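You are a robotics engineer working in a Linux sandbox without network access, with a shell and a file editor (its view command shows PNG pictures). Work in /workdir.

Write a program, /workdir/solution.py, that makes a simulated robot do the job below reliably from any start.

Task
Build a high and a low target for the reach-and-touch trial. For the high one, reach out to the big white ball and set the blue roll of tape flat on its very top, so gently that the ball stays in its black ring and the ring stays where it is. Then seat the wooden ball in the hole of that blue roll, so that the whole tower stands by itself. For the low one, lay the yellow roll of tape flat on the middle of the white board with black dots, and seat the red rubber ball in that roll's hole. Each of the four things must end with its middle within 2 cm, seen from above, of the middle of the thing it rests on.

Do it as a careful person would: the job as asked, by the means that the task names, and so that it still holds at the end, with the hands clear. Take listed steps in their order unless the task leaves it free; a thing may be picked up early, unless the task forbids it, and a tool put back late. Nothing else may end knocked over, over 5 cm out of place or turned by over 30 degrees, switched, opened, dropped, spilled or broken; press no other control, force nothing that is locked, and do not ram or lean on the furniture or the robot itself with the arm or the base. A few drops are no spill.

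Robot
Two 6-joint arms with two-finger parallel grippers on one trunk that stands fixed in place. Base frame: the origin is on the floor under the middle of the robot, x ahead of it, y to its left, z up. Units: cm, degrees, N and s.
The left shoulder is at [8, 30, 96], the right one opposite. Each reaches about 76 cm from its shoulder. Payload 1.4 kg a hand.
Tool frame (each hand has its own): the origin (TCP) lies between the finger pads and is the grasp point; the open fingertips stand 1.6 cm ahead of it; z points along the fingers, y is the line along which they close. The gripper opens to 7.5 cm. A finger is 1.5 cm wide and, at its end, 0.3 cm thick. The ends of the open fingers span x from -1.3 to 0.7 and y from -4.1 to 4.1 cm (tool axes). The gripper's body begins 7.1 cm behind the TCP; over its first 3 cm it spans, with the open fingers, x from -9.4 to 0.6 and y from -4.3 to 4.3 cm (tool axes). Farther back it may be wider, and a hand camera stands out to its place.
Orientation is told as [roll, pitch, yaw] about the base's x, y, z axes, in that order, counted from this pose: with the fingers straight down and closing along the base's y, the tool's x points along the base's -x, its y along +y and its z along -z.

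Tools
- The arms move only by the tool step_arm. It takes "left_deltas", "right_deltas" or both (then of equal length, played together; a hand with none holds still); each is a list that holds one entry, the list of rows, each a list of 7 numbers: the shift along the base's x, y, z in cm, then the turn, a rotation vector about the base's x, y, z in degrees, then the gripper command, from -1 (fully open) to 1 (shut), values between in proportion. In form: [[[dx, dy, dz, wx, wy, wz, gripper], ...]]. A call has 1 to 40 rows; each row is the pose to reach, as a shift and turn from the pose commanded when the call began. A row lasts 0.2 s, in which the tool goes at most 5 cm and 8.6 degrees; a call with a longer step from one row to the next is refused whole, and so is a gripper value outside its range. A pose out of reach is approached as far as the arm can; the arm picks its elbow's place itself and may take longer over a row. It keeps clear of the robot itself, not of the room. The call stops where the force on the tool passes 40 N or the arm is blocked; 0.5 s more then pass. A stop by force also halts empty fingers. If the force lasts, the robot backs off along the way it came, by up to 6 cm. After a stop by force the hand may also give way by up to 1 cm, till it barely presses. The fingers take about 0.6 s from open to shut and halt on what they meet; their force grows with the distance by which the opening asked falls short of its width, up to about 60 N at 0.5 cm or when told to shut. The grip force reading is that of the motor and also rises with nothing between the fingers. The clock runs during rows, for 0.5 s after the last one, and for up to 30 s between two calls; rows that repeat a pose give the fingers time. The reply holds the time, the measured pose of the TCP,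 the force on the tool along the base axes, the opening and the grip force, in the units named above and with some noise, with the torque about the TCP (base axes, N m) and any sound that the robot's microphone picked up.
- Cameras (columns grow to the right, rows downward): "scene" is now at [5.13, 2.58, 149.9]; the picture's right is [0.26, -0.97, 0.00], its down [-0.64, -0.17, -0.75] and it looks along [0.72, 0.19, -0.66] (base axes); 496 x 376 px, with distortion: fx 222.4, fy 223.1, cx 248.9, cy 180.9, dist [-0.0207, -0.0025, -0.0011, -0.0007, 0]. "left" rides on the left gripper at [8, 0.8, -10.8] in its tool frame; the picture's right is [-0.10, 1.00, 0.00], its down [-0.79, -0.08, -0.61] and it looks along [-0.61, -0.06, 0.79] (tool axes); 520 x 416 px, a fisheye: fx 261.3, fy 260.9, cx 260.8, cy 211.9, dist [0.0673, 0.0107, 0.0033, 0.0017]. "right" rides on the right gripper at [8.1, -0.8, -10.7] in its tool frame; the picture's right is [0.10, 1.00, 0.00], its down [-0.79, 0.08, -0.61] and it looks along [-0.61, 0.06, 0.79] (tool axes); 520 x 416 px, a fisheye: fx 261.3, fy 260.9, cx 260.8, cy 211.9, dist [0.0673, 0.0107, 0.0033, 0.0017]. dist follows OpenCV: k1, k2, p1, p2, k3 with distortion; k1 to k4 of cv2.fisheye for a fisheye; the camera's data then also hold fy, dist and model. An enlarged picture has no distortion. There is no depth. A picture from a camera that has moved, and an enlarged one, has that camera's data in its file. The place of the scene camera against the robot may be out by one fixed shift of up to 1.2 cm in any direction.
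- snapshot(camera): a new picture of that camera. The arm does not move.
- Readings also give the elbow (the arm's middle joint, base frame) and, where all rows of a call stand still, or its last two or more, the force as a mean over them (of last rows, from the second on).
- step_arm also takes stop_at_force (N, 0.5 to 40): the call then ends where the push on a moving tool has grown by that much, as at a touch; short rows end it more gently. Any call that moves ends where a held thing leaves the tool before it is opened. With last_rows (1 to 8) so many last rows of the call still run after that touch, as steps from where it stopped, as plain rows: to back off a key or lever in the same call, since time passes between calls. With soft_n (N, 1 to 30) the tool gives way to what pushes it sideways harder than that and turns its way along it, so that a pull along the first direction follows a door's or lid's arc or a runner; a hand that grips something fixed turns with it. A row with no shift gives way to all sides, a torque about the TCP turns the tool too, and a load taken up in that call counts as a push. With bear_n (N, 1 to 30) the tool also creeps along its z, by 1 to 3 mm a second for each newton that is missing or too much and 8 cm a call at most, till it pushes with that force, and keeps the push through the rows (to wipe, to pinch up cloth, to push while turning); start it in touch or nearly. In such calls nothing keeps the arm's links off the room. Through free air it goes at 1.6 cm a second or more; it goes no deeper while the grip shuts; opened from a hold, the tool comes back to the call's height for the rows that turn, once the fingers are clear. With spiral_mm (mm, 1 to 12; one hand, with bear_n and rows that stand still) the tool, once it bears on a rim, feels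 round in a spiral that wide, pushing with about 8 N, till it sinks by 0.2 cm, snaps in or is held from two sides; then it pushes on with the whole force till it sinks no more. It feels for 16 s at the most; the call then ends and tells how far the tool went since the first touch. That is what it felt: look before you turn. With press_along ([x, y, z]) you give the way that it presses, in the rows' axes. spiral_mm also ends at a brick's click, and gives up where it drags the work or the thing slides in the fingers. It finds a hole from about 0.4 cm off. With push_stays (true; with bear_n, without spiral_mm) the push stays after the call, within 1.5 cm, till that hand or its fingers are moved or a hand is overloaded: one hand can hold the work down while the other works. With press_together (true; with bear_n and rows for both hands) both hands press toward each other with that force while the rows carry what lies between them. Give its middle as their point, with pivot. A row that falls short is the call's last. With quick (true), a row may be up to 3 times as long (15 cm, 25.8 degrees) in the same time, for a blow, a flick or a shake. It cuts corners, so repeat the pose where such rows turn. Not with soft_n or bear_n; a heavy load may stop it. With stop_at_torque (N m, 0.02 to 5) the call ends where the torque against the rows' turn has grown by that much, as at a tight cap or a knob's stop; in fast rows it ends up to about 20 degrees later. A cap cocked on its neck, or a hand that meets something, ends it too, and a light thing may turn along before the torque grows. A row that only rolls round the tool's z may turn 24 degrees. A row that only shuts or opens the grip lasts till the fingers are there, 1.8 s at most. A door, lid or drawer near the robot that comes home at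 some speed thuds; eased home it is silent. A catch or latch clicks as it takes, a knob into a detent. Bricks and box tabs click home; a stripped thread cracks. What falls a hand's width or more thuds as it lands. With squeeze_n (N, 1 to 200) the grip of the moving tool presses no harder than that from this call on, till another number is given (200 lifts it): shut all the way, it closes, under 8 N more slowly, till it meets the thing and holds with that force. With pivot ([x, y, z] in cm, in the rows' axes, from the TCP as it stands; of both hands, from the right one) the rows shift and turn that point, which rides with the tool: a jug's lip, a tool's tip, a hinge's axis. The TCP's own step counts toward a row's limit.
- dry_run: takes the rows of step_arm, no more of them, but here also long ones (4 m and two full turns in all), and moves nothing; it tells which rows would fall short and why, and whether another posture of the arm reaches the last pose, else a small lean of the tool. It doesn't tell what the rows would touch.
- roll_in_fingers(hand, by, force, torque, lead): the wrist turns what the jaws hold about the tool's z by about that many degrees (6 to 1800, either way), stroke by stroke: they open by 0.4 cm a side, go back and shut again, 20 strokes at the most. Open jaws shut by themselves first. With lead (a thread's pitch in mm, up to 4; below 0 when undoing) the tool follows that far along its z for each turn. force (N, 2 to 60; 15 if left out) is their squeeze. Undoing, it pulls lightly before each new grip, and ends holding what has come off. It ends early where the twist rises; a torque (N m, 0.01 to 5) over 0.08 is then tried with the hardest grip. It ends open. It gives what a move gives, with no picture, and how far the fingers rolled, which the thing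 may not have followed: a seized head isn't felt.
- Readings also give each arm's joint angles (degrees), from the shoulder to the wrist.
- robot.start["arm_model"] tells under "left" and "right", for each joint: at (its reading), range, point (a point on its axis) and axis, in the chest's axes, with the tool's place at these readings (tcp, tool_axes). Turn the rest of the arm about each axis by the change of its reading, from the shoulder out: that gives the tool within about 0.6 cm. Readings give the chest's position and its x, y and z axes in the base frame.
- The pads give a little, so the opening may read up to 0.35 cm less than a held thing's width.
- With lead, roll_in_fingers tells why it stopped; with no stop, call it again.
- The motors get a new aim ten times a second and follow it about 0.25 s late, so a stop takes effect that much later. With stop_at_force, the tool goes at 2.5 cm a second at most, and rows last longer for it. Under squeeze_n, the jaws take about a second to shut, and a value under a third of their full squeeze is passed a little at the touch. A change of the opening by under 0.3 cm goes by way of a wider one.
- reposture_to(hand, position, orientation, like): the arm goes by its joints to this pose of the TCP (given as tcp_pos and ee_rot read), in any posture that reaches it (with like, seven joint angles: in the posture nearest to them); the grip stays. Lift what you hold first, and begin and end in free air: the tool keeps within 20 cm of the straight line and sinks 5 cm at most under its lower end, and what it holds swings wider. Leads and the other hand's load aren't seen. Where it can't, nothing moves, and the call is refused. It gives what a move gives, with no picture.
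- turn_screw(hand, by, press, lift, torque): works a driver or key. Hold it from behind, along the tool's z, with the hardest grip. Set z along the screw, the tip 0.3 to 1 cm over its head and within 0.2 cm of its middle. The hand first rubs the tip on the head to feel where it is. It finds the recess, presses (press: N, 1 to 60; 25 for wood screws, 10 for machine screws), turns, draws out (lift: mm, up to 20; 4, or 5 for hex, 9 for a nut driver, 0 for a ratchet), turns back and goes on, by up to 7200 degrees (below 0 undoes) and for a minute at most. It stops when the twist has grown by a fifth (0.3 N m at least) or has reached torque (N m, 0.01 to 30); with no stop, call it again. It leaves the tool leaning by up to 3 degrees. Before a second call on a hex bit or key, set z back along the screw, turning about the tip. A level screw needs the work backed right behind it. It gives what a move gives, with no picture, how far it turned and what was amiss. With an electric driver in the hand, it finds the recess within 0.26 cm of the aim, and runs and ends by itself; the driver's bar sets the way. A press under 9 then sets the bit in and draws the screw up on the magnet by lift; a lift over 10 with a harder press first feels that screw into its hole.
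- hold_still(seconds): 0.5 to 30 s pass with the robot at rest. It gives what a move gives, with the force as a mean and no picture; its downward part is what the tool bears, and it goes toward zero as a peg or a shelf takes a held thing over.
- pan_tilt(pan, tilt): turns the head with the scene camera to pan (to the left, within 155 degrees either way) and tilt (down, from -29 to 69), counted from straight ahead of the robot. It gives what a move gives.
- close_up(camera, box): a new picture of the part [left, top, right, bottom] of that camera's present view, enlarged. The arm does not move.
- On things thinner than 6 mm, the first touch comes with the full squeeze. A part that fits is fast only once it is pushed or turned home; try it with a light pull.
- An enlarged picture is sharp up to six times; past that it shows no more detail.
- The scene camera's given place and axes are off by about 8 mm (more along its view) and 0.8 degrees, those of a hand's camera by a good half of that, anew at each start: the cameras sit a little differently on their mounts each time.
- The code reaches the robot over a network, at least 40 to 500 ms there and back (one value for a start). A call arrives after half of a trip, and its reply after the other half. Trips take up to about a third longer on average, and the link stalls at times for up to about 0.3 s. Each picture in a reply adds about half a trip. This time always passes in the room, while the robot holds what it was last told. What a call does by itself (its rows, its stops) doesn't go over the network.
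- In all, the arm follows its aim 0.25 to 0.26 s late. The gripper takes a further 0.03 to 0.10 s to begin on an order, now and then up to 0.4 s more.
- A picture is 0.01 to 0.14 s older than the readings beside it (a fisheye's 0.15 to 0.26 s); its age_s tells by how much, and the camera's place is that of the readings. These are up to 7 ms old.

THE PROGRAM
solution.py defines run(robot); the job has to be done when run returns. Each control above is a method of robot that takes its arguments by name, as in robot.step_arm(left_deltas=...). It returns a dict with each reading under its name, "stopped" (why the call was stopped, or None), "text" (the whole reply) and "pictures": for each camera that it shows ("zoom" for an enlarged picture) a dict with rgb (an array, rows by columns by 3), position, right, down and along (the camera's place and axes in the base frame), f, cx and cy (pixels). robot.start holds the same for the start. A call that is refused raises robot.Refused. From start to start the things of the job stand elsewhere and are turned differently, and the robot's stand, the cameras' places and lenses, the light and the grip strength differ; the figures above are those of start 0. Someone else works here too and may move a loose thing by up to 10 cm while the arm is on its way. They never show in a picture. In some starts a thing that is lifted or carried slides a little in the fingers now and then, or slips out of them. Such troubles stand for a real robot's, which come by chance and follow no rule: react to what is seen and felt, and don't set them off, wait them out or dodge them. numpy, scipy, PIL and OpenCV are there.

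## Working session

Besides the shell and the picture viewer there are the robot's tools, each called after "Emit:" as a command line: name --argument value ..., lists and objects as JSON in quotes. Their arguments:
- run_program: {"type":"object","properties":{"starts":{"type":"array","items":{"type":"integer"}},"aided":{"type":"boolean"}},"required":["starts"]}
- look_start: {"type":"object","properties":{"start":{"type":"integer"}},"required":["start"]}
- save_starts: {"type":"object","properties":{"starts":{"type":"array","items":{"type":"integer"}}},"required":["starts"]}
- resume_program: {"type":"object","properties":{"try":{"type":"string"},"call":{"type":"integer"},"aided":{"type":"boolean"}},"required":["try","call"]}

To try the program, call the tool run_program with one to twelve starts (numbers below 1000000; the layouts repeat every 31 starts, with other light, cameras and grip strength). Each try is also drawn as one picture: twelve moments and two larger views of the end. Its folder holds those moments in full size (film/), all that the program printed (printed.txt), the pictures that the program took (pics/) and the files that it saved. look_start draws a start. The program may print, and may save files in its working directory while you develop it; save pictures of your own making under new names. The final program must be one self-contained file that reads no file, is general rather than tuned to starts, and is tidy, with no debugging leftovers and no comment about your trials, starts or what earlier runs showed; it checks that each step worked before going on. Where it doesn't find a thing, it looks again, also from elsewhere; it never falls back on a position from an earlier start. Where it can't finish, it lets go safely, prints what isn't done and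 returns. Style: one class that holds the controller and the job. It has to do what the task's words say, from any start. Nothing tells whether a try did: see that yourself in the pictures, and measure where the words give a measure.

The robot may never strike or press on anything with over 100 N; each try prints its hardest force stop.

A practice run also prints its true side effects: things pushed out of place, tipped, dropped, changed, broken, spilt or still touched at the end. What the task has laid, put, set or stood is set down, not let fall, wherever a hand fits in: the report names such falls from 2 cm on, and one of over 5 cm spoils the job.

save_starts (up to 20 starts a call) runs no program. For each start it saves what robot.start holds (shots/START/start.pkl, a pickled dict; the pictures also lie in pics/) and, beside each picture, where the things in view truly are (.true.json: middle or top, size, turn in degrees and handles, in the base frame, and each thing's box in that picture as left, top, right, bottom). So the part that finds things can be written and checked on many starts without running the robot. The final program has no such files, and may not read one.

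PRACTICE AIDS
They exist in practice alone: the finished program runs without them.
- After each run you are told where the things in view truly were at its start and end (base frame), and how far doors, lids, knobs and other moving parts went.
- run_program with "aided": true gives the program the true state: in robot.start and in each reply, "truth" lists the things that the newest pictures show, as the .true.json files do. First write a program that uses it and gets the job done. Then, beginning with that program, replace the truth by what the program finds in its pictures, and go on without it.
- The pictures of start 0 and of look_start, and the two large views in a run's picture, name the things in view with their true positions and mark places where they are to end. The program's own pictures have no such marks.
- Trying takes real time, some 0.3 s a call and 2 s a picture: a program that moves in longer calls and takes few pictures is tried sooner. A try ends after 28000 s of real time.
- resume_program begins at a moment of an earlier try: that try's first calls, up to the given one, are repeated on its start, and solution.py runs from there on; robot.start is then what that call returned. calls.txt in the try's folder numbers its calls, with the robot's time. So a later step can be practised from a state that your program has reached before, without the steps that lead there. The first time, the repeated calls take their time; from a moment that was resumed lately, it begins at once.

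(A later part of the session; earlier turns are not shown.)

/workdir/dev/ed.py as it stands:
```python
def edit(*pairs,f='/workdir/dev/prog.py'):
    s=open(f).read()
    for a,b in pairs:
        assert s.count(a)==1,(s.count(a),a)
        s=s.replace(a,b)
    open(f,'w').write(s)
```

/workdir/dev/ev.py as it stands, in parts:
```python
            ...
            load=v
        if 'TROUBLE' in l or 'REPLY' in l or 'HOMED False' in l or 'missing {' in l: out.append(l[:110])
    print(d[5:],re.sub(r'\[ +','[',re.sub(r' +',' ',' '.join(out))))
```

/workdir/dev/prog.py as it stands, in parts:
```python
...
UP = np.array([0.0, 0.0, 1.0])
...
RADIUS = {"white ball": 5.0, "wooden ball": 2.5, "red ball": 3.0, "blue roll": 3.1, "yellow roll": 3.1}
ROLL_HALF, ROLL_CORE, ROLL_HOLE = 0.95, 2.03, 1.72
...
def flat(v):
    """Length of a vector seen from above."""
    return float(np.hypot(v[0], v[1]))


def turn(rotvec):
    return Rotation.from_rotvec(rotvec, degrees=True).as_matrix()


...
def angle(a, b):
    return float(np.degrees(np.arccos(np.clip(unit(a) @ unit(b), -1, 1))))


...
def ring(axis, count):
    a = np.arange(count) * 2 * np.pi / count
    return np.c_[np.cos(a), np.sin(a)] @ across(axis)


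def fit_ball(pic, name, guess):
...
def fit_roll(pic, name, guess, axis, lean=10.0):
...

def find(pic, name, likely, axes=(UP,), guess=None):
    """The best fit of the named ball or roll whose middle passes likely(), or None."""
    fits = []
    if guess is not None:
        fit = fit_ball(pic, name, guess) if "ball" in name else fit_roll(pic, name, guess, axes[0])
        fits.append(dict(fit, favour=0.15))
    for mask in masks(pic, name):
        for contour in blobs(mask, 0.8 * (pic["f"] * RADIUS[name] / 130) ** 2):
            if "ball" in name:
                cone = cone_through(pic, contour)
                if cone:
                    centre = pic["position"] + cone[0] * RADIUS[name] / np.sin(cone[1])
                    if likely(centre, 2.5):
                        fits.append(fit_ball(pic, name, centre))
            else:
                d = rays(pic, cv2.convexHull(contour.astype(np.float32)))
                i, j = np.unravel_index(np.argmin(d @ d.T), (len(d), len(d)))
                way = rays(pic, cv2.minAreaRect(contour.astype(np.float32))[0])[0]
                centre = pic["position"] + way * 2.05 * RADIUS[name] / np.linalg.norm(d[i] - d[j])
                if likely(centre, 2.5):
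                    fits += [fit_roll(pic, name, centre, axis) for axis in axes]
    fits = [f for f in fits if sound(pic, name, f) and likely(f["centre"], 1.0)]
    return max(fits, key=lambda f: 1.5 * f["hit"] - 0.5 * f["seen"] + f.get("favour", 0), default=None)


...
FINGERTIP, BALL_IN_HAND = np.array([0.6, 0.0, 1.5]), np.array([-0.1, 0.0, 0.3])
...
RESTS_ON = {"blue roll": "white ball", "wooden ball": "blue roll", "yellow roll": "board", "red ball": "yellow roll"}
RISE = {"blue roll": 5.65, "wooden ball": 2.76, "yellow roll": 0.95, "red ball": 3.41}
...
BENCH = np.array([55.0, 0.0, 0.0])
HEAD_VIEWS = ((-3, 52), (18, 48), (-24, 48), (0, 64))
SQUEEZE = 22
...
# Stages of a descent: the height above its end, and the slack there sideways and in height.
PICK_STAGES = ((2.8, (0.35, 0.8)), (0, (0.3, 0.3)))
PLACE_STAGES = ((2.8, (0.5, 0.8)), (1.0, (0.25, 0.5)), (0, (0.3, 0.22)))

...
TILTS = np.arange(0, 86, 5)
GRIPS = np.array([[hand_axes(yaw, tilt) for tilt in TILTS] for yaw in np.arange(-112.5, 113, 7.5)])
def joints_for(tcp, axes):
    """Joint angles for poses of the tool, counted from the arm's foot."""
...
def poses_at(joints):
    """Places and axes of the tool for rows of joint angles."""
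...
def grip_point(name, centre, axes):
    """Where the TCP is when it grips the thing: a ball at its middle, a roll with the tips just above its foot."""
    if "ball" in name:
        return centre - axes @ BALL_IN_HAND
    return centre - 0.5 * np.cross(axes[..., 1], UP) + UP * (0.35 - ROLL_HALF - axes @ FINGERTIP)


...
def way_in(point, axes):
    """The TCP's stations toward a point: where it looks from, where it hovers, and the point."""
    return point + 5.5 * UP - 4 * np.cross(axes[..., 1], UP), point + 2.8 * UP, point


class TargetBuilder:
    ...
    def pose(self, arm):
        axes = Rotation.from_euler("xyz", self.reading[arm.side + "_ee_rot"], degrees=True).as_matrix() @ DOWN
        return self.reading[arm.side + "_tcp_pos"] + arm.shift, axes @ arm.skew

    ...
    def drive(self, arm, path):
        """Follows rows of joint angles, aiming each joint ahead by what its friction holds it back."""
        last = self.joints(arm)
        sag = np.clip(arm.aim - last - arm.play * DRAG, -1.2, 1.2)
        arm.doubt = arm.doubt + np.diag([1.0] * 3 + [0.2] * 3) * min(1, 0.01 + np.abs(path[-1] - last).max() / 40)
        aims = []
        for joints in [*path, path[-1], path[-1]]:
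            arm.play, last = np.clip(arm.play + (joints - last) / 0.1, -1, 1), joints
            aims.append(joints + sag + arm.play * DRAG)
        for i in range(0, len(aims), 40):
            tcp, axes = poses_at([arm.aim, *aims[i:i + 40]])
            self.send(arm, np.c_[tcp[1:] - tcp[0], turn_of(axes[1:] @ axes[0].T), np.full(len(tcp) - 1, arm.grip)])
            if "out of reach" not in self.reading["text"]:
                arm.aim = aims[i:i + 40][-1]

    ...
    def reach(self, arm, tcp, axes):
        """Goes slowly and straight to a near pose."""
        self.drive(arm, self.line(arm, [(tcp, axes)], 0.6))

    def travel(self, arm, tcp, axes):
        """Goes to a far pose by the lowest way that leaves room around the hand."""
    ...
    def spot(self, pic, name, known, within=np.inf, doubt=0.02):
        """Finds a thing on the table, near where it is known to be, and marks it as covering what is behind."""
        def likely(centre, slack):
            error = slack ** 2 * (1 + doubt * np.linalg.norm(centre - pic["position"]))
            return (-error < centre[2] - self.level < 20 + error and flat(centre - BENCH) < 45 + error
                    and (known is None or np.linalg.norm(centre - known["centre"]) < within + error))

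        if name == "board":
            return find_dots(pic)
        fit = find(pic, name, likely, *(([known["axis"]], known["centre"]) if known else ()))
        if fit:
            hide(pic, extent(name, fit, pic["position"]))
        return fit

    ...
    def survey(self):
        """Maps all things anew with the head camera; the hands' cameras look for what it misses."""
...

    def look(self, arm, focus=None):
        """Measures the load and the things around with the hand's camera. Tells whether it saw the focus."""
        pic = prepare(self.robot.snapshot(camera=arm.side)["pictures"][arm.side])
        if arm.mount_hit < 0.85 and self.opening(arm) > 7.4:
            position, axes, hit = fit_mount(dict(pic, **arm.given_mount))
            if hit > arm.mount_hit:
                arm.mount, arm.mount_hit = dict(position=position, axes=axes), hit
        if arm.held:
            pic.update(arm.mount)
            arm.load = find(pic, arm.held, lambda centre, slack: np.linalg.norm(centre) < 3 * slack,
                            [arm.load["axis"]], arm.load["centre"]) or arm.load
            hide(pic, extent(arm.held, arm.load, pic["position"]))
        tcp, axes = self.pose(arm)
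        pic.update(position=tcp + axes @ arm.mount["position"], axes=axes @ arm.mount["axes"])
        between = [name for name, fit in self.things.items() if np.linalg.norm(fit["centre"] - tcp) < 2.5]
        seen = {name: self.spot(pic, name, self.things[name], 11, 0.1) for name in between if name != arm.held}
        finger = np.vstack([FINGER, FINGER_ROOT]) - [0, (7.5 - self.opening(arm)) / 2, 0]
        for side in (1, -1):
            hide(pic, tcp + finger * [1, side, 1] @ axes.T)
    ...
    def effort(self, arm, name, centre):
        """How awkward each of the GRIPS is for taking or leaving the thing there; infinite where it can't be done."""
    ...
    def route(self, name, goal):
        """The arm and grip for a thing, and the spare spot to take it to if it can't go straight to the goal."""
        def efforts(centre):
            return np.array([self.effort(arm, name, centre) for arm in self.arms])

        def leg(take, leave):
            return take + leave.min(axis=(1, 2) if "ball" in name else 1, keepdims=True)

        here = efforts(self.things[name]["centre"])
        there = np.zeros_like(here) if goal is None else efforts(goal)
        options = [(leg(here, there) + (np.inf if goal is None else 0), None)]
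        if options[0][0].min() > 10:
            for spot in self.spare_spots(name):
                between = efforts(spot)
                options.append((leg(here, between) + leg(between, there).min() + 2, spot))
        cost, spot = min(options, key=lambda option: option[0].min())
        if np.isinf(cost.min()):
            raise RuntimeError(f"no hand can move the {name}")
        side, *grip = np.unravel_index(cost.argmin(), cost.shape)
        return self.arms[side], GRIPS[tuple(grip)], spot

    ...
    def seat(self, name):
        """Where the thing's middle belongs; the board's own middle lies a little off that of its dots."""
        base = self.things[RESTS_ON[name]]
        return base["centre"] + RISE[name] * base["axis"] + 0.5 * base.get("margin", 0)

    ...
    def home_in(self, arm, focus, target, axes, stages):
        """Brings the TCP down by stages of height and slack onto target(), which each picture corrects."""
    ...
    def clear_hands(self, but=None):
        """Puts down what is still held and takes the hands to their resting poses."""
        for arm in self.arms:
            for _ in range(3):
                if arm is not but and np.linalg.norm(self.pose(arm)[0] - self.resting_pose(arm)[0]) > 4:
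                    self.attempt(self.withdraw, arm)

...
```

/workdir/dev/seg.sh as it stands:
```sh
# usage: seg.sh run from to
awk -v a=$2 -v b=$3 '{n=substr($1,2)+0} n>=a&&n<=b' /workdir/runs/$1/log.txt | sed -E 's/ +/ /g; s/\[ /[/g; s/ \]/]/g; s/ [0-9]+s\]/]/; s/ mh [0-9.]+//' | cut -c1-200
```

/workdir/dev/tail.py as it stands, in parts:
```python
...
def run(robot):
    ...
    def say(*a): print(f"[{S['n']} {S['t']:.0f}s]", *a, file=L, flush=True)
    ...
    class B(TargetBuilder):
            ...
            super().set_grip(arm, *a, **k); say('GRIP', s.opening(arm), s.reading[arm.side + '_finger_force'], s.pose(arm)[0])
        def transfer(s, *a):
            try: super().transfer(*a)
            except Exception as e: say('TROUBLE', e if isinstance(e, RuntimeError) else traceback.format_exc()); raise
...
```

View /workdir/pics/a.png

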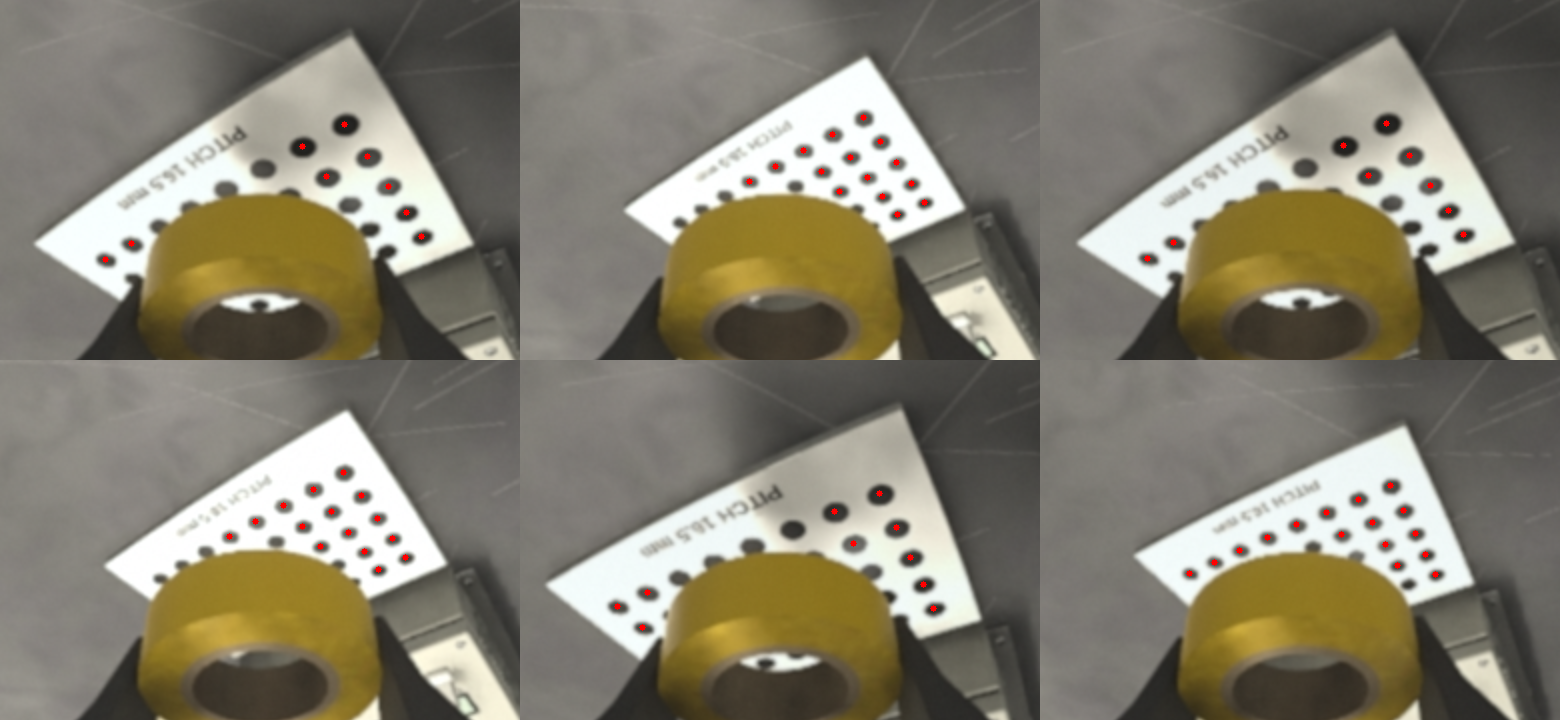

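```bash
cd /workdir && ls runs | tail -3 && sed -n '/    # The job/,$p' dev/prog.py
```

```text
011_start112
011_start113
011_start114
    # The job

    def seat(self, name):
        """Where the thing's middle belongs; the board's own middle lies a little off that of its dots."""
        base = self.things[RESTS_ON[name]]
        return base["centre"] + RISE[name] * base["axis"] + 0.5 * base.get("margin", 0)

    def rests(self, name, slack):
        if not {name, RESTS_ON.get(name)} <= set(self.things):
            return False
        off = self.things[name]["centre"] - self.seat(name)
        return flat(off) < slack and abs(off[2]) < 0.9 and angle(self.things[name]["axis"], UP) < 20

    def home_in(self, arm, focus, target, axes, stages):
        """Brings the TCP down by stages of height and slack onto target(), which each picture corrects."""
        planned = target()
        outlook = way_in(planned, axes)[0]
        self.travel(arm, outlook, axes)
        if not self.look(arm, focus) and focus:
            self.travel(arm, 2 * outlook - planned, axes)
            if not self.look(arm, focus):
                raise RuntimeError(f"the {focus} is not where it was")
            self.travel(arm, outlook, axes)
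        # On a slight slant the shoulder keeps turning one way, so that its friction does not change sides.
        slant = UP - 0.2 * unit((planned - arm.foot) * [1, 1, 0])
        for height, slack in stages:
            for _ in range(4):
                if np.linalg.norm(target() - planned) > 2:
                    return False
                self.reach(arm, target() + height * slant, axes)
                self.look(arm, focus)
                off = misfit(target() + height * slant - self.pose(arm)[0], slack)
                if off < 1:
                    break
            if off > 2.5:
                raise RuntimeError(f"the {arm.side} hand does not get to its aim")
        return True

    def back_out(self, arm):
        tcp, axes = self.pose(arm)
        self.drive(arm, self.line(arm, [(station, axes) for station in way_in(tcp, axes)[1::-1]], 0.9))

    def pick(self, arm, name, axes):
        """Grips and lifts the thing. Returns False if it turns out to lie elsewhere."""
        if not self.home_in(arm, name, lambda: grip_point(name, self.things[name]["centre"], axes), axes,
                            PICK_STAGES):
            return False
        tcp, axes = self.pose(arm)
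        self.set_grip(arm, [1.0] * 4, squeeze_n=SQUEEZE)
        if abs(self.opening(arm) - 2 * RADIUS[name] + 0.25) > 0.6:
            self.release(arm)
            raise RuntimeError(f"the fingers missed the {name}")
        arm.held, arm.load = name, dict(centre=(self.things[name]["centre"] - tcp) @ axes * [1, 0, 1], axis=UP @ axes)
        self.back_out(arm)
        self.look(arm)
        return True

    def place(self, arm, spot=None):
        """Sets the load on its seat, or on a spot of the table, and lets go."""
        name = arm.held

        def goal():
            return self.seat(name) if spot is None else spot

        for _ in range(4):
            cost = self.effort(arm, name, goal())
            if "roll" in name:
                lean = np.abs(TILTS - np.degrees(np.arctan2(*-arm.load["axis"][::2])))
                cost = cost + np.where(lean > 12, np.inf, (lean / 2.5) ** 2)
            if np.isinf(cost.min()):
                break
            axes = GRIPS[np.unravel_index(cost.argmin(), cost.shape)]
            if self.home_in(arm, RESTS_ON[name] if spot is None else None, lambda: goal() - axes @ arm.load["centre"],
                            axes, PLACE_STAGES):
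                self.things[name] = dict(centre=goal(), axis=UP)
                self.release(arm)
                self.back_out(arm)
                return
        raise RuntimeError(f"the {name} can't be set down there as it is held")

    def transfer(self, name, to_seat):
        """Takes a thing toward its seat, or out of the way."""
        for _ in range(3):
            arm, axes, spot = self.route(name, self.seat(name) if to_seat else None)
            self.clear_hands(but=arm)
            if self.pick(arm, name, axes):
                self.place(arm, spot)
                return

    def attempt(self, step, *arguments, **options):
        """Runs a step and reports its failure instead of raising it, so that the hands can still be cleared."""
        try:
            step(*arguments, **options)
        except Exception as trouble:
            print(f"Trouble: {trouble}.")

    def put_back(self, arm):
        """Sets the load down where it came from, else on a spare spot, else on whatever lies below it."""
        for spot in [self.things[arm.held]["centre"], *self.spare_spots(arm.held)[::10]]:
            if arm.held:
                self.attempt(self.place, arm, spot)
        if arm.held:
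            rows = np.tile([0, 0, 0, 0, 0, 0, arm.grip], (30, 1))
            rows[:, 2] = np.linspace(0, self.level + ABOVE_TABLE[arm.held] - self.pose(arm)[0][2], len(rows))
            self.attempt(self.send, arm, rows, stop_at_force=15)
            self.release(arm)

    def withdraw(self, arm):
        if arm.held:
            self.put_back(arm)
        self.rise(arm, 2)
        arm.grip = -1.0
        self.travel(arm, *self.resting_pose(arm))

    def clear_hands(self, but=None):
        """Puts down what is still held and takes the hands to their resting poses."""
        for arm in self.arms:
            for _ in range(3):
                if arm is not but and np.linalg.norm(self.pose(arm)[0] - self.resting_pose(arm)[0]) > 4:
                    self.attempt(self.withdraw, arm)

    def next_move(self, tries):
        """The first thing in the job's order that has to move, and whether to its seat; None when nothing is left."""
        for roll, ball in (("blue roll", "wooden ball"), ("yellow roll", "red ball")):
            loaded = self.rests(ball, 1.6)
            if not self.rests(roll, 1.6 if loaded or tries[roll] > 3 else 0.9):
                if {roll, RESTS_ON[roll]} <= set(self.things) and max(tries[roll], tries[ball]) < 8:
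                    return (ball, False) if loaded else (roll, True)
            elif not loaded and ball in self.things and tries[ball] < 8:
                return ball, True
        return None

    def build(self):
        for arm in self.arms:
            tcp, _ = self.pose(arm)
            self.drive(arm, self.line(arm, [(tcp + 12 * UP, hand_axes(0, 10)), self.resting_pose(arm)], 2.8))
        self.find_level()
        self.survey()
        self.inward, self.from_apparatus = table_plan(next(self.head_views())[1], self.level, self.things)
        for arm in self.arms:
            self.clear_hands(but=arm)
            self.calibrate(arm)
        tries = dict.fromkeys(RESTS_ON, 0)
        while move := self.next_move(tries):
            tries[move[0]] += 1
            self.attempt(self.transfer, *move)
            self.clear_hands()
            self.survey()

    def run(self):
        self.attempt(self.build)
        self.clear_hands()
        for name, base in RESTS_ON.items():
            if not self.rests(name, 1.6):
                print(f"Not done: the {name} does not rest on the {base}.")


def run(robot):
    TargetBuilder(robot).run()
```

```bash
cd /workdir/dev && cp prog.py old/prog_011.py && cat > /tmp/e.py <<'E'
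import sys; sys.path.insert(0,'/workdir/dev')
from ed import edit
edit(
# grip a little higher, outlook by tilt
('UP * (0.35 - ROLL_HALF - axes @ FINGERTIP)','UP * (0.5 - ROLL_HALF - axes @ FINGERTIP)'),
('''    return point + 5.5 * UP - 4 * np.cross(axes[..., 1], UP), point + 2.8 * UP, point
''','''    back = np.clip(-9 * axes[..., 2, :1] - 3.3, 1.2, 5)
    return point + 6 * UP - back * np.cross(axes[..., 1], UP), point + 2.8 * UP, point


def lean_of(axis):
    """Degrees by which a roll with this axis is off lying flat."""
    return np.degrees(np.arccos(np.minimum(np.abs(axis[..., 2]), 1)))
'''),
('''PICK_STAGES = ((2.8, (0.35, 0.8)), (0, (0.3, 0.3)))
PLACE_STAGES = ((2.8, (0.5, 0.8)), (1.0, (0.25, 0.5)), (0, (0.3, 0.22)))''',
'''PICK_STAGES = ((2.8, (0.35, 0.8)), (0, (0.3, 0.25)))
PLACE_STAGES = ((2.8, (0.5, 0.8)), (1.1, (0.25, 0.5)), (0.18, (0.3, 0.22)))'''),
# doubt grows with the way gone
('''        arm.doubt = arm.doubt + np.diag([1.0] * 3 + [0.2] * 3) * min(1, 0.01 + np.abs(path[-1] - last).max() / 40)
''','''        stride = min(1, 0.08 + np.abs(path[-1] - last).max() / 45)
        arm.doubt = arm.doubt + stride ** 2 * np.eye(6)
'''),
# rolls on edge
('''def find(pic, name, likely, axes=(UP,), guess=None):
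    """The best fit of the named ball or roll whose middle passes likely(), or None."""
    fits = []
    if guess is not None:
        fit = fit_ball(pic, name, guess) if "ball" in name else fit_roll(pic, name, guess, axes[0])
        fits.append(dict(fit, favour=0.15))
''','''def find(pic, name, likely, known=None, axes=(UP,)):
    """The best fit of the named ball or roll whose middle passes likely(), or None. A roll is tried with each axis."""
    fits = []
    if known:
        guess = known["centre"]
        fit = fit_ball(pic, name, guess) if "ball" in name else fit_roll(pic, name, guess, known["axis"])
        fits.append(dict(fit, favour=0.15))
'''),
('''                    fits += [fit_roll(pic, name, centre, axis) for axis in axes]
''','''                    usual, *others = (fit_roll(pic, name, centre, axis) for axis in axes)
                    fits += [usual] + [fit for fit in others if fit["hit"] > 0.7]
'''),
('''HEAD_VIEWS = (''','''ON_EDGE = ring(UP, 12)[:6]
HEAD_VIEWS = ('''),
('''        fit = find(pic, name, likely, *(([known["axis"]], known["centre"]) if known else ()))
''','''        fit = find(pic, name, likely, known, [UP, *ON_EDGE])
'''),
('''                            [arm.load["axis"]], arm.load["centre"]) or arm.load''','''                            arm.load, [arm.load["axis"]]) or arm.load'''),
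('''        return base["centre"] + RISE[name] * base["axis"] + 0.5 * base.get("margin", 0)''',
 '''        return base["centre"] + RISE[name] * base["axis"] * np.sign(base["axis"][2]) + 0.5 * base.get("margin", 0)'''),
('''abs(off[2]) < 0.9 and angle(self.things[name]["axis"], UP) < 20''','''abs(off[2]) < 0.9 and lean_of(self.things[name]["axis"]) < 20'''),
('''        here = efforts(self.things[name]["centre"])
''','''        axis = self.things[name]["axis"]
        here = efforts(self.things[name]["centre"]) + (np.degrees(GRIPS[..., 1] @ axis) / 4) ** 2
        if lean_of(axis) > 20:
            goal = None
'''),
('''        planned = target()
        outlook = way_in(planned, axes)[0]
        self.travel(arm, outlook, axes)
        if not self.look(arm, focus) and focus:
            self.travel(arm, 2 * outlook - planned, axes)
            if not self.look(arm, focus):
                raise RuntimeError(f"the {focus} is not where it was")
            self.travel(arm, outlook, axes)
''','''        planned, load = target(), arm.load

        def outdated():
            return np.linalg.norm(target() - planned) > 2 or (arm.held and angle(arm.load["axis"], load["axis"]) > 4)

        outlook = way_in(planned, axes)[0]
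        for station in (outlook, outlook + 5 * UP, outlook + 6 * (UP - np.cross(axes[:, 1], UP))):
            self.travel(arm, station, axes)
            if self.look(arm, focus) or not focus:
                break
        else:
            raise RuntimeError(f"the {focus} is not where it was")
        if outdated():
            return False
        if station is not outlook:
            self.travel(arm, outlook, axes)
'''),
('''        """Brings the TCP down by stages of height and slack onto target(), which each picture corrects."""''',
'''        """Brings the TCP down by stages onto target(), which each picture corrects.

        Returns False if the focus has moved, or the load has turned, so much that a new plan is needed.
        """'''),
('''                if np.linalg.norm(target() - planned) > 2:
                    return False
                self.reach(arm, target() + height * slant, axes)
                self.look(arm, focus)
''','''                self.reach(arm, target() + height * slant, axes)
                self.look(arm, focus)
                if outdated():
                    return False
'''),
('''            if off > 2.5:''','''            if off > (2.5 if focus else 8):'''),
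('''        def goal():
            return self.seat(name) if spot is None else spot

        for _ in range(4):
            cost = self.effort(arm, name, goal())
            if "roll" in name:
                lean = np.abs(TILTS - np.degrees(np.arctan2(*-arm.load["axis"][::2])))
                cost = cost + np.where(lean > 12, np.inf, (lean / 2.5) ** 2)
            if np.isinf(cost.min()):
                break
            axes = GRIPS[np.unravel_index(cost.argmin(), cost.shape)]
            if self.home_in(arm, RESTS_ON[name] if spot is None else None, lambda: goal() - axes @ arm.load["centre"],
                            axes, PLACE_STAGES):
''','''        def goal():
            return self.seat(name) if spot is None else spot

        for _ in range(6):
            lean = lean_of(GRIPS @ arm.load["axis"]) * ("roll" in name)
            cost = self.effort(arm, name, goal()) + (lean / 2.5) ** 2
            grip = np.unravel_index(cost.argmin(), cost.shape)
            if np.isinf(cost[grip]) or (spot is None and lean[grip] > 12):
                break
            axes, dip = GRIPS[grip], RADIUS[name] * np.sin(np.radians(max(lean[grip] - 3, 0)))
            if self.home_in(arm, RESTS_ON[name] if spot is None else None,
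                            lambda: goal() + dip * UP - axes @ arm.load["centre"], axes, PLACE_STAGES):
'''),
('''    def look(self, arm, focus=None):''','''    def survey_at_rest(self):
        """Surveys again for as long as something is not where it was last seen or left."""
        for _ in range(8):
            former = self.things
            self.survey()
            if all(name in former and np.linalg.norm(fit["centre"] - former[name]["centre"]) < 1
                   for name, fit in self.things.items()):
                return
            self.reading = self.robot.hold_still(seconds=2)

    def look(self, arm, focus=None):'''),
('''            self.clear_hands()
            self.survey()
''','''            self.clear_hands()
            self.survey_at_rest()
'''),
)
E
python3 /tmp/e.py && cat > /tmp/e.py <<'E'
import sys; sys.path.insert(0,'/workdir/dev')
from ed import edit
edit(('''        def transfer(s, *a):
            try:''','''        def travel(s, arm, tcp, axes):
            if 'drop' in TEST and arm.held and arm.held not in S and np.linalg.norm(tcp - s.pose(arm)[0]) > 8:
                S[arm.held] = 1; S['drop'] = rng.uniform(.1, .95)
            super().travel(arm, tcp, axes)
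        def send(s, arm, rows, **k):
            if 'drop' in S:
                n = int(S.pop('drop') * (len(rows) - 3)); rows = rows[:n + 3].copy(); rows[n:, 6] = -1; arm.grip = -1.0
                say('FORCED DROP', arm.held, n); arm.held = None; super().send(arm, rows)
                arm.aim = joints_for(poses_at([arm.aim])[0][0] + rows[-1, :3], turn(rows[-1, 3:6]) @ poses_at([arm.aim])[1][0])
                raise RuntimeError('forced drop')
            super().send(arm, rows, **k)
        def transfer(s, *a):
            if 'move' in TEST and 'm' + a[0] not in S:
                S['m' + a[0]] = 1; n = rng.choice([a[0], a[0], RESTS_ON[a[0]]]); d = turn(UP * rng.uniform(0, 360)) @ [rng.uniform(2, 10), 0, 0]
                s.things[n]['centre'] = s.things[n]['centre'] + d; say('FORCED MOVE', n, d)
            try:'''),
("def run(robot):\n","TEST = ''\ndef run(robot):\n    rng = np.random.default_rng(int(robot.start['pictures']['scene']['rgb'].sum()))\n"),f='/workdir/dev/tail.py')
edit(("if 'TROUBLE' in l","if 'FORCED' in l or 'TROUBLE' in l"),f='/workdir/dev/ev.py')
E
python3 /tmp/e.py; cat > mk.sh <<'E'
cd /workdir/dev; cat prog.py tail.py | sed "s/^TEST = ''/TEST = '$1'/" > ../solution.py; python3 -c "import sys;sys.path.insert(0,'..');import solution"
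E
sh mk.sh drop
```

```text
(no output)
```

Emit:
run_program --starts '[115,116,117]' --aided true

```text
start 115: the program ran to its end; ended at 354 s after 266 calls; force stops 0; side effects: none; picture: runs/012_start115/film.png
truly, at the start (base frame, cm): insulating tape middle [57.7, -6.3, 85.9], turned 78.0 degrees; white ball middle [66.0, -17.0, 90.2], turned -90.0 degrees; wooden ball middle [40.0, -2.0, 87.5], turned -90.0 degrees; insulating tape middle [45.6, 21.5, 85.9], turned -85.0 degrees; dot calibration board middle [49.0, 8.0, 85.3], turned -90.0 degrees; red ball middle [37.0, 25.0, 88.0], turned -90.0 degrees; speed dial middle [57.8, 27.0, 91.0], turned to -50.0 degrees (shut -50.0, open 50.0); rubber ball ring middle [66.0, -17.0, 85.7], turned -90.0 degrees; touch meter switch middle [58.3, 12.8, 91.0], turned to 25.0 degrees (shut -25.0, open 25.0); touch probe middle [41.0, 58.9, 86.0], turned -90.0 degrees; zero button middle [57.9, 3.5, 90.9], slid to -0.0 (shut 0.0, open 0.4); turntable platter middle [72.5, 33.2, 90.6], turned to 0.0 degrees (shut 0.0, open 360.0); reset button middle [68.0, 53.5, 89.9], slid to -0.0 (shut 0.0, open 0.4)
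truly, at the end (base frame, cm): insulating tape middle [65.9, -17.2, 95.9], turned 84.0 degrees; white ball middle [66.0, -17.0, 90.2], turned -90.0 degrees; wooden ball middle [65.9, -17.3, 98.6], turned -120.0 degrees; insulating tape middle [49.0, 8.0, 86.5], turned -98.0 degrees; dot calibration board middle [49.0, 8.0, 85.3], turned -90.0 degrees; red ball middle [49.0, 8.0, 89.9], turned -103.0 degrees; touch probe middle [41.0, 58.9, 86.0], turned -90.0 degrees; turntable switch middle [57.2, 42.0, 90.5], turned to -25.0 degrees (shut -25.0, open 25.0); speed dial middle [57.8, 27.0, 91.0], turned to -50.0 degrees (shut -50.0, open 50.0); reset button middle [68.0, 53.5, 89.9], slid to -0.0 (shut 0.0, open 0.4); roll timer switch middle [67.3, 60.5, 90.0], turned to -25.0 degrees (shut -25.0, open 25.0); touch meter switch middle [58.3, 12.8, 91.0], turned to 25.0 degrees (shut -25.0, open 25.0); turntable platter middle [72.5, 33.2, 90.6], turned to 0.0 degrees (shut 0.0, open 360.0); rubber ball ring middle [66.0, -17.0, 85.7], turned -90.0 degrees
truly, parts that move: speed dial turns from -50 (shut) to 50 (open) degrees: -50 at the start, -50 to -50 on the way, -50 at the end; touch meter switch turns from -25 (shut) to 25 (open) degrees: 25 at the start, 25 to 25 on the way, 25 at the end; zero button slides from 0 (shut) to 4 (open) mm: -0 at the start, -0 to -0 on the way, -0 at the end; turntable platter turns from 0 (shut) to 360 (open) degrees: 0 at the start, 0 to 0 on the way, 0 at the end; reset button slides from 0 (shut) to 4 (open) mm: -0 at the start, -0 to -0 on the way, -0 at the end; roll timer switch turns from -25 (shut) to 25 (open) degrees: -25 at the start, -25 to -25 on the way, -25 at the end; turntable switch turns from -25 (shut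) to 25 (open) degrees: -25 at the start, -25 to -25 on the way, -25 at the end; touch meter cup slides from -1 (shut) to 6 (open) mm: 0 at the start, 0 to 0 on the way, 0 at the end
Trouble: forced drop.
Trouble: forced drop.
Trouble: forced drop.
Trouble: forced drop.

start 116: the program ran to its end; ended at 419 s after 259 calls; force stops 0; side effects: none; picture: runs/012_start116/film.png
truly, at the start (base frame, cm): insulating tape middle [56.9, -19.2, 85.9], turned -4.0 degrees; white ball middle [71.0, -22.0, 90.2], turned -90.0 degrees; wooden ball middle [45.0, -7.0, 87.5], turned -90.0 degrees; insulating tape middle [51.2, 16.2, 85.9], turned 178.0 degrees; dot calibration board middle [54.0, 3.0, 85.3], turned -90.0 degrees; red ball middle [42.0, 20.0, 88.0], turned -90.0 degrees; speed dial middle [62.8, 22.0, 91.0], turned to -50.0 degrees (shut -50.0, open 50.0); touch probe middle [46.0, 53.9, 86.0], turned -90.0 degrees; touch meter switch middle [63.3, 7.8, 91.0], turned to 25.0 degrees (shut -25.0, open 25.0); rubber ball ring middle [71.0, -22.0, 85.7], turned -90.0 degrees; zero button middle [62.9, -1.5, 90.9], slid to -0.0 (shut 0.0, open 0.4); turntable platter middle [77.5, 28.2, 90.6], turned to 0.0 degrees (shut 0.0, open 360.0); reset button middle [73.0, 48.5, 89.9], slid to -0.0 (shut 0.0, open 0.4); roll timer switch middle [72.3, 55.5, 90.0], turned to -25.0 degrees (shut -25.0, open 25.0)
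truly, at the end (base frame, cm): insulating tape middle [70.8, -21.8, 95.9], turned -160.0 degrees; white ball middle [71.0, -22.0, 90.2], turned -90.0 degrees; wooden ball middle [70.8, -21.7, 98.6], turned -111.0 degrees; insulating tape middle [45.9, 4.2, 86.5], turned 53.0 degrees; dot calibration board middle [46.1, 4.3, 85.3], turned -92.0 degrees; red ball middle [45.9, 4.2, 89.9], turned -104.0 degrees; touch probe middle [46.0, 53.9, 86.0], turned -90.0 degrees; turntable switch middle [62.2, 37.0, 90.5], turned to -25.0 degrees (shut -25.0, open 25.0); speed dial middle [62.8, 22.0, 91.0], turned to -50.0 degrees (shut -50.0, open 50.0); reset button middle [73.0, 48.5, 89.9], slid to -0.0 (shut 0.0, open 0.4); roll timer switch middle [72.3, 55.5, 90.0], turned to -25.0 degrees (shut -25.0, open 25.0); rubber ball ring middle [71.0, -22.0, 85.7], turned -90.0 degrees
truly, parts that move: speed dial turns from -50 (shut) to 50 (open) degrees: -50 at the start, -50 to -50 on the way, -50 at the end; touch meter switch turns from -25 (shut) to 25 (open) degrees: 25 at the start, 25 to 25 on the way, 25 at the end; zero button slides from 0 (shut) to 4 (open) mm: -0 at the start, -0 to -0 on the way, -0 at the end; turntable platter turns from 0 (shut) to 360 (open) degrees: 0 at the start, 0 to 0 on the way, 0 at the end; reset button slides from 0 (shut) to 4 (open) mm: -0 at the start, -0 to -0 on the way, -0 at the end; roll timer switch turns from -25 (shut) to 25 (open) degrees: -25 at the start, -25 to -25 on the way, -25 at the end; turntable switch turns from -25 (shut) to 25 (open) degrees: -25 at the start, -25 to -25 on the way, -25 at the end; touch meter cup slides from -1 (shut) to 6 (open) mm: 0 at the start, 0 to 0 on the way, 0 at the end
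Trouble: forced drop.
Trouble: forced drop.
Trouble: forced drop.
Trouble: forced drop.

start 117: the program ran to its end; ended at 258 s after 225 calls; force stops 0; side effects: none; picture: runs/012_start117/film.png
truly, at the start (base frame, cm): insulating tape middle [46.8, -18.5, 85.9], turned 92.0 degrees; white ball middle [66.0, -22.0, 90.2], turned -90.0 degrees; wooden ball middle [40.0, -7.0, 87.5], turned -90.0 degrees; insulating tape middle [50.0, 21.1, 85.9], turned -133.0 degrees; dot calibration board middle [49.0, 3.0, 85.3], turned -90.0 degrees; red ball middle [37.0, 20.0, 88.0], turned -90.0 degrees; speed dial middle [57.8, 22.0, 91.0], turned to -50.0 degrees (shut -50.0, open 50.0); rubber ball ring middle [66.0, -22.0, 85.7], turned -90.0 degrees; touch probe middle [41.0, 53.9, 86.0], turned -90.0 degrees; touch meter switch middle [58.3, 7.8, 91.0], turned to 25.0 degrees (shut -25.0, open 25.0); turntable platter middle [72.5, 28.2, 90.6], turned to 0.0 degrees (shut 0.0, open 360.0); reset button middle [68.0, 48.5, 89.9], slid to -0.0 (shut 0.0, open 0.4); zero button middle [57.9, -1.5, 90.9], slid to -0.0 (shut 0.0, open 0.4); roll timer switch middle [67.3, 55.5, 90.0], turned to -25.0 degrees (shut -25.0, open 25.0); touch meter cup middle [71.0, 3.0, 92.0], slid to 0.0 (shut -0.1, open 0.6)
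truly, at the end (base frame, cm): insulating tape middle [66.0, -22.1, 95.9], turned 82.0 degrees; white ball middle [66.0, -22.0, 90.2], turned -90.0 degrees; wooden ball middle [65.9, -22.2, 98.6], turned 168.0 degrees; insulating tape middle [48.4, 9.9, 86.5], turned -154.0 degrees; dot calibration board middle [49.0, 3.0, 85.3], turned -90.0 degrees; red ball middle [37.0, 20.0, 88.0], turned -90.0 degrees; touch probe middle [41.0, 53.9, 86.0], turned -90.0 degrees; turntable switch middle [57.2, 37.0, 90.5], turned to -25.0 degrees (shut -25.0, open 25.0); speed dial middle [57.8, 22.0, 91.0], turned to -50.0 degrees (shut -50.0, open 50.0); reset button middle [68.0, 48.5, 89.9], slid to -0.0 (shut 0.0, open 0.4); roll timer switch middle [67.3, 55.5, 90.0], turned to -25.0 degrees (shut -25.0, open 25.0); turntable platter middle [72.5, 28.2, 90.6], turned to 0.0 degrees (shut 0.0, open 360.0); rubber ball ring middle [66.0, -22.0, 85.7], turned -90.0 degrees; touch meter switch middle [58.3, 7.8, 91.0], turned to 25.0 degrees (shut -25.0, open 25.0); blue ball middle [60.2, 77.5, 88.2], turned -90.0 degrees
truly, parts that move: speed dial turns from -50 (shut) to 50 (open) degrees: -50 at the start, -50 to -50 on the way, -50 at the end; touch meter switch turns from -25 (shut) to 25 (open) degrees: 25 at the start, 25 to 25 on the way, 25 at the end; turntable platter turns from 0 (shut) to 360 (open) degrees: 0 at the start, 0 to 0 on the way, 0 at the end; reset button slides from 0 (shut) to 4 (open) mm: -0 at the start, -0 to -0 on the way, -0 at the end; zero button slides from 0 (shut) to 4 (open) mm: -0 at the start, -0 to -0 on the way, -0 at the end; roll timer switch turns from -25 (shut) to 25 (open) degrees: -25 at the start, -25 to -25 on the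 way, -25 at the end; touch meter cup slides from -1 (shut) to 6 (open) mm: 0 at the start, 0 to 0 on the way, 0 at the end; turntable switch turns from -25 (shut) to 25 (open) degrees: -25 at the start, -25 to -25 on the way, -25 at the end
Trouble: forced drop.
Trouble: forced drop.
Trouble: forced drop.
Not done: the yellow roll does not rest on the board.
Not done: the red ball does not rest on the yellow roll.
```

```bash
cd /workdir && python3 dev/ev.py runs/012* | sed 's/\[[0-9]* [0-9]*s\] TROUBLE forced drop//g' | cut -c1-1500; sh dev/seg.sh 012_start117 200 230 | tail -12; grep -n "TRUE board" runs/012_start116/log.txt
```

```text
012_start115 | bl [41 59s] FORCED DROP blue roll 9  | bl SLIDE@74[0.3 0. 0.1 7.4] [74 98s] HOMED False [3.64 0.01 -5.46] rel@83[0. 0. -0.6] | wo [104 142s] FORCED DROP wooden ball 5  | wo | ye [164 223s] FORCED DROP yellow roll 6  | ye | re [221 297s] FORCED DROP red ball 4  | re
012_start116 | bl [33 60s] FORCED DROP blue roll 10  | bl | wo BOARD@95[-7.9 1.3 0. ] [99 164s] FORCED DROP wooden ball 5  | wo | ye [159 261s] FORCED DROP yellow roll 5  | ye | re [214 352s] FORCED DROP red ball 1  | re
012_start117 | bl [32 53s] FORCED DROP blue roll 5  | bl rel@78[0. 0. -0.4] | wo [98 138s] FORCED DROP wooden ball 7  | wo rel@137[0. 0. -0.3] | ye [158 219s] FORCED DROP yellow roll 9  [195 241s] SURVEY level 84.72 missing {'board'} [225 256s] SURVEY level 84.72 missing {'board'}
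[224] look left tcp [32.75 44.23 103.44] skew [-0.7 1. 0.96] shift [-2.3 0.06 0.38] w 7.49 
[224] re[-0.1 0.11 0.14]1.00 ye[0.72 -1.08 -0.26]0.89
[225] look right tcp [33.52 -45.29 103.03] skew [2.29 -2.28 -2.17] shift [-1.66 -0.98 -0.1] w 7.49 
[225] wo[-0.05 -0.06 0.05]0.90 re[0.24 1.29 -0.13]1.00 bl[1.22 0.9 -0.29]0.68 ye[0.87 2.24 -0.45]0.86 wh[-0.25 -0.2 0.17]0.68
[225] SURVEY level 84.72 missing {'board'}
[225] wooden ball [65.19 -21.65 98.32] ax [0. 0.] hit 0.71 ('seat off', array([0.04, -0.01, 0.]))
[225] blue roll [65.23 -21.59 95.57] ax [-0.03 -0.02] hit 0.60 ('seat off', array([-0.03, -0.15, 0.]))
[225] white ball [65.27 -21.44 89.92] ax [0. 0.] hit 0.74 
[225] red ball [35.86 20.29 87.72] ax [0. 0.] hit 1.00 
[225] yellow roll [47.44 10.35 86.22] ax [-0. -0.] hit 0.95 
[225] END cpu 28
107:[95 156s]    TRUE board [46.6  4.3 85.6] moved [-7.9  1.3  0. ]
```

```bash
cd /workdir/dev && grep -E "^(16[0-9]|17[0-2]) " ../runs/012_start117/calls.txt | tr '\n' ';'; sh seg.sh 012_start116 88 98 | grep -v reach | cut -c1-160; python3 ld.py 012_start117 3 1 163 165 166
```

```text
160 224.3 s step_arm;161 230.1 s step_arm;162 231.2 s pan_tilt;163 231.2 s snapshot;164 231.4 s close_up;165 231.5 s close_up;166 231.7 s close_up;167 231.9 s close_up;168 232.2 s close_up;169 232.5 s close_up;170 232.8 s close_up;171 233.1 s close_up;172 233.4 s close_up;[90] SURVEY level 86.18 missing set()
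[90] wooden ball [45.06 -6.71 88.68] ax [0. 0.] hit 1.00 ('err', array([0.06, -0.06, 0.])) 
[90] red ball [41.92 20.28 89.18] ax [0. 0.] hit 1.00 ('err', array([-0.08, -0.08, 0.])) 
[90] blue roll [70.98 -21.55 97.03] ax [-0.04 0.01] hit 0.98 ('err', array([0.18, 0.09, -0.05])) ('seat off', array([-0.22, 0.05, -0.]))
[90] white ball [71.19 -21.6 91.38] ax [0. 0.] hit 0.70 ('err', array([0.19, 0.05, 0.])) 
[90] yellow roll [51.15 16.54 87.13] ax [-0. -0.] hit 0.98 ('err', array([-0.05, -0.01, 0.05])) 
[90] board [54.5 3.36 86.78] ax [0. 0.] hit 1.00 [-1. -0. 0.] ('err', array([0., 0., 0.])) 
[90] ROUTE wooden ball right yaw 30 tilt 30 spot None cpu 0.1
[90] HOME None -> wooden ball yaw 30 tilt 30 [44.86 -6.82 88.89] q [31.61 21.56 89.14 22.08 -1.85 -1.2] room 6.4
[92] look right tcp [43.58 -8.33 95.53] skew [-0.46 3.21 -0.15] shift [0.14 -0.75 0.35] w 7.51 
[92] wo[-0.04 0.03 -0.03]1.00 re[0.05 0.23 -0.03]0.99 bl[0.57 -0.14 -0.02]0.99 bo[-0.03 -0.03 -0.03]1.00
[94] look right tcp [44.25 -7.06 91.7] skew [-0.41 3.25 -0.26] shift [0.15 -0.79 0.36] w 7.51 
[94] wo[0.02 0.06 -0.03]1.00 re[-0.04 0.04 0.06]1.00 bl[1.15 -0.36 -0.02]0.57
[95] TRUE board [46.6 4.3 85.6] moved [-7.9 1.3 0.]
[96] look right tcp [44.77 -6.62 88.78] skew [-0.42 3.24 -0.3] shift [0.07 -0.69 0.35] w 7.51 
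[96] wo[-0. -0.08 0.]0.91 re[0.12 0.12 -0.01]0.99
[96] HOMED True [0.07 -0.2 0.05]
[97] TRUE wooden ball [44.9 -6.8 87.5] moved [-0.1 0.2 0.]
[97] GRIP 4.88 17.7 [44.72 -6.58 88.59]
[98] TRUE wooden ball [43.8 -7.5 93.4] moved [-1.1 -0.7 5.9]
```

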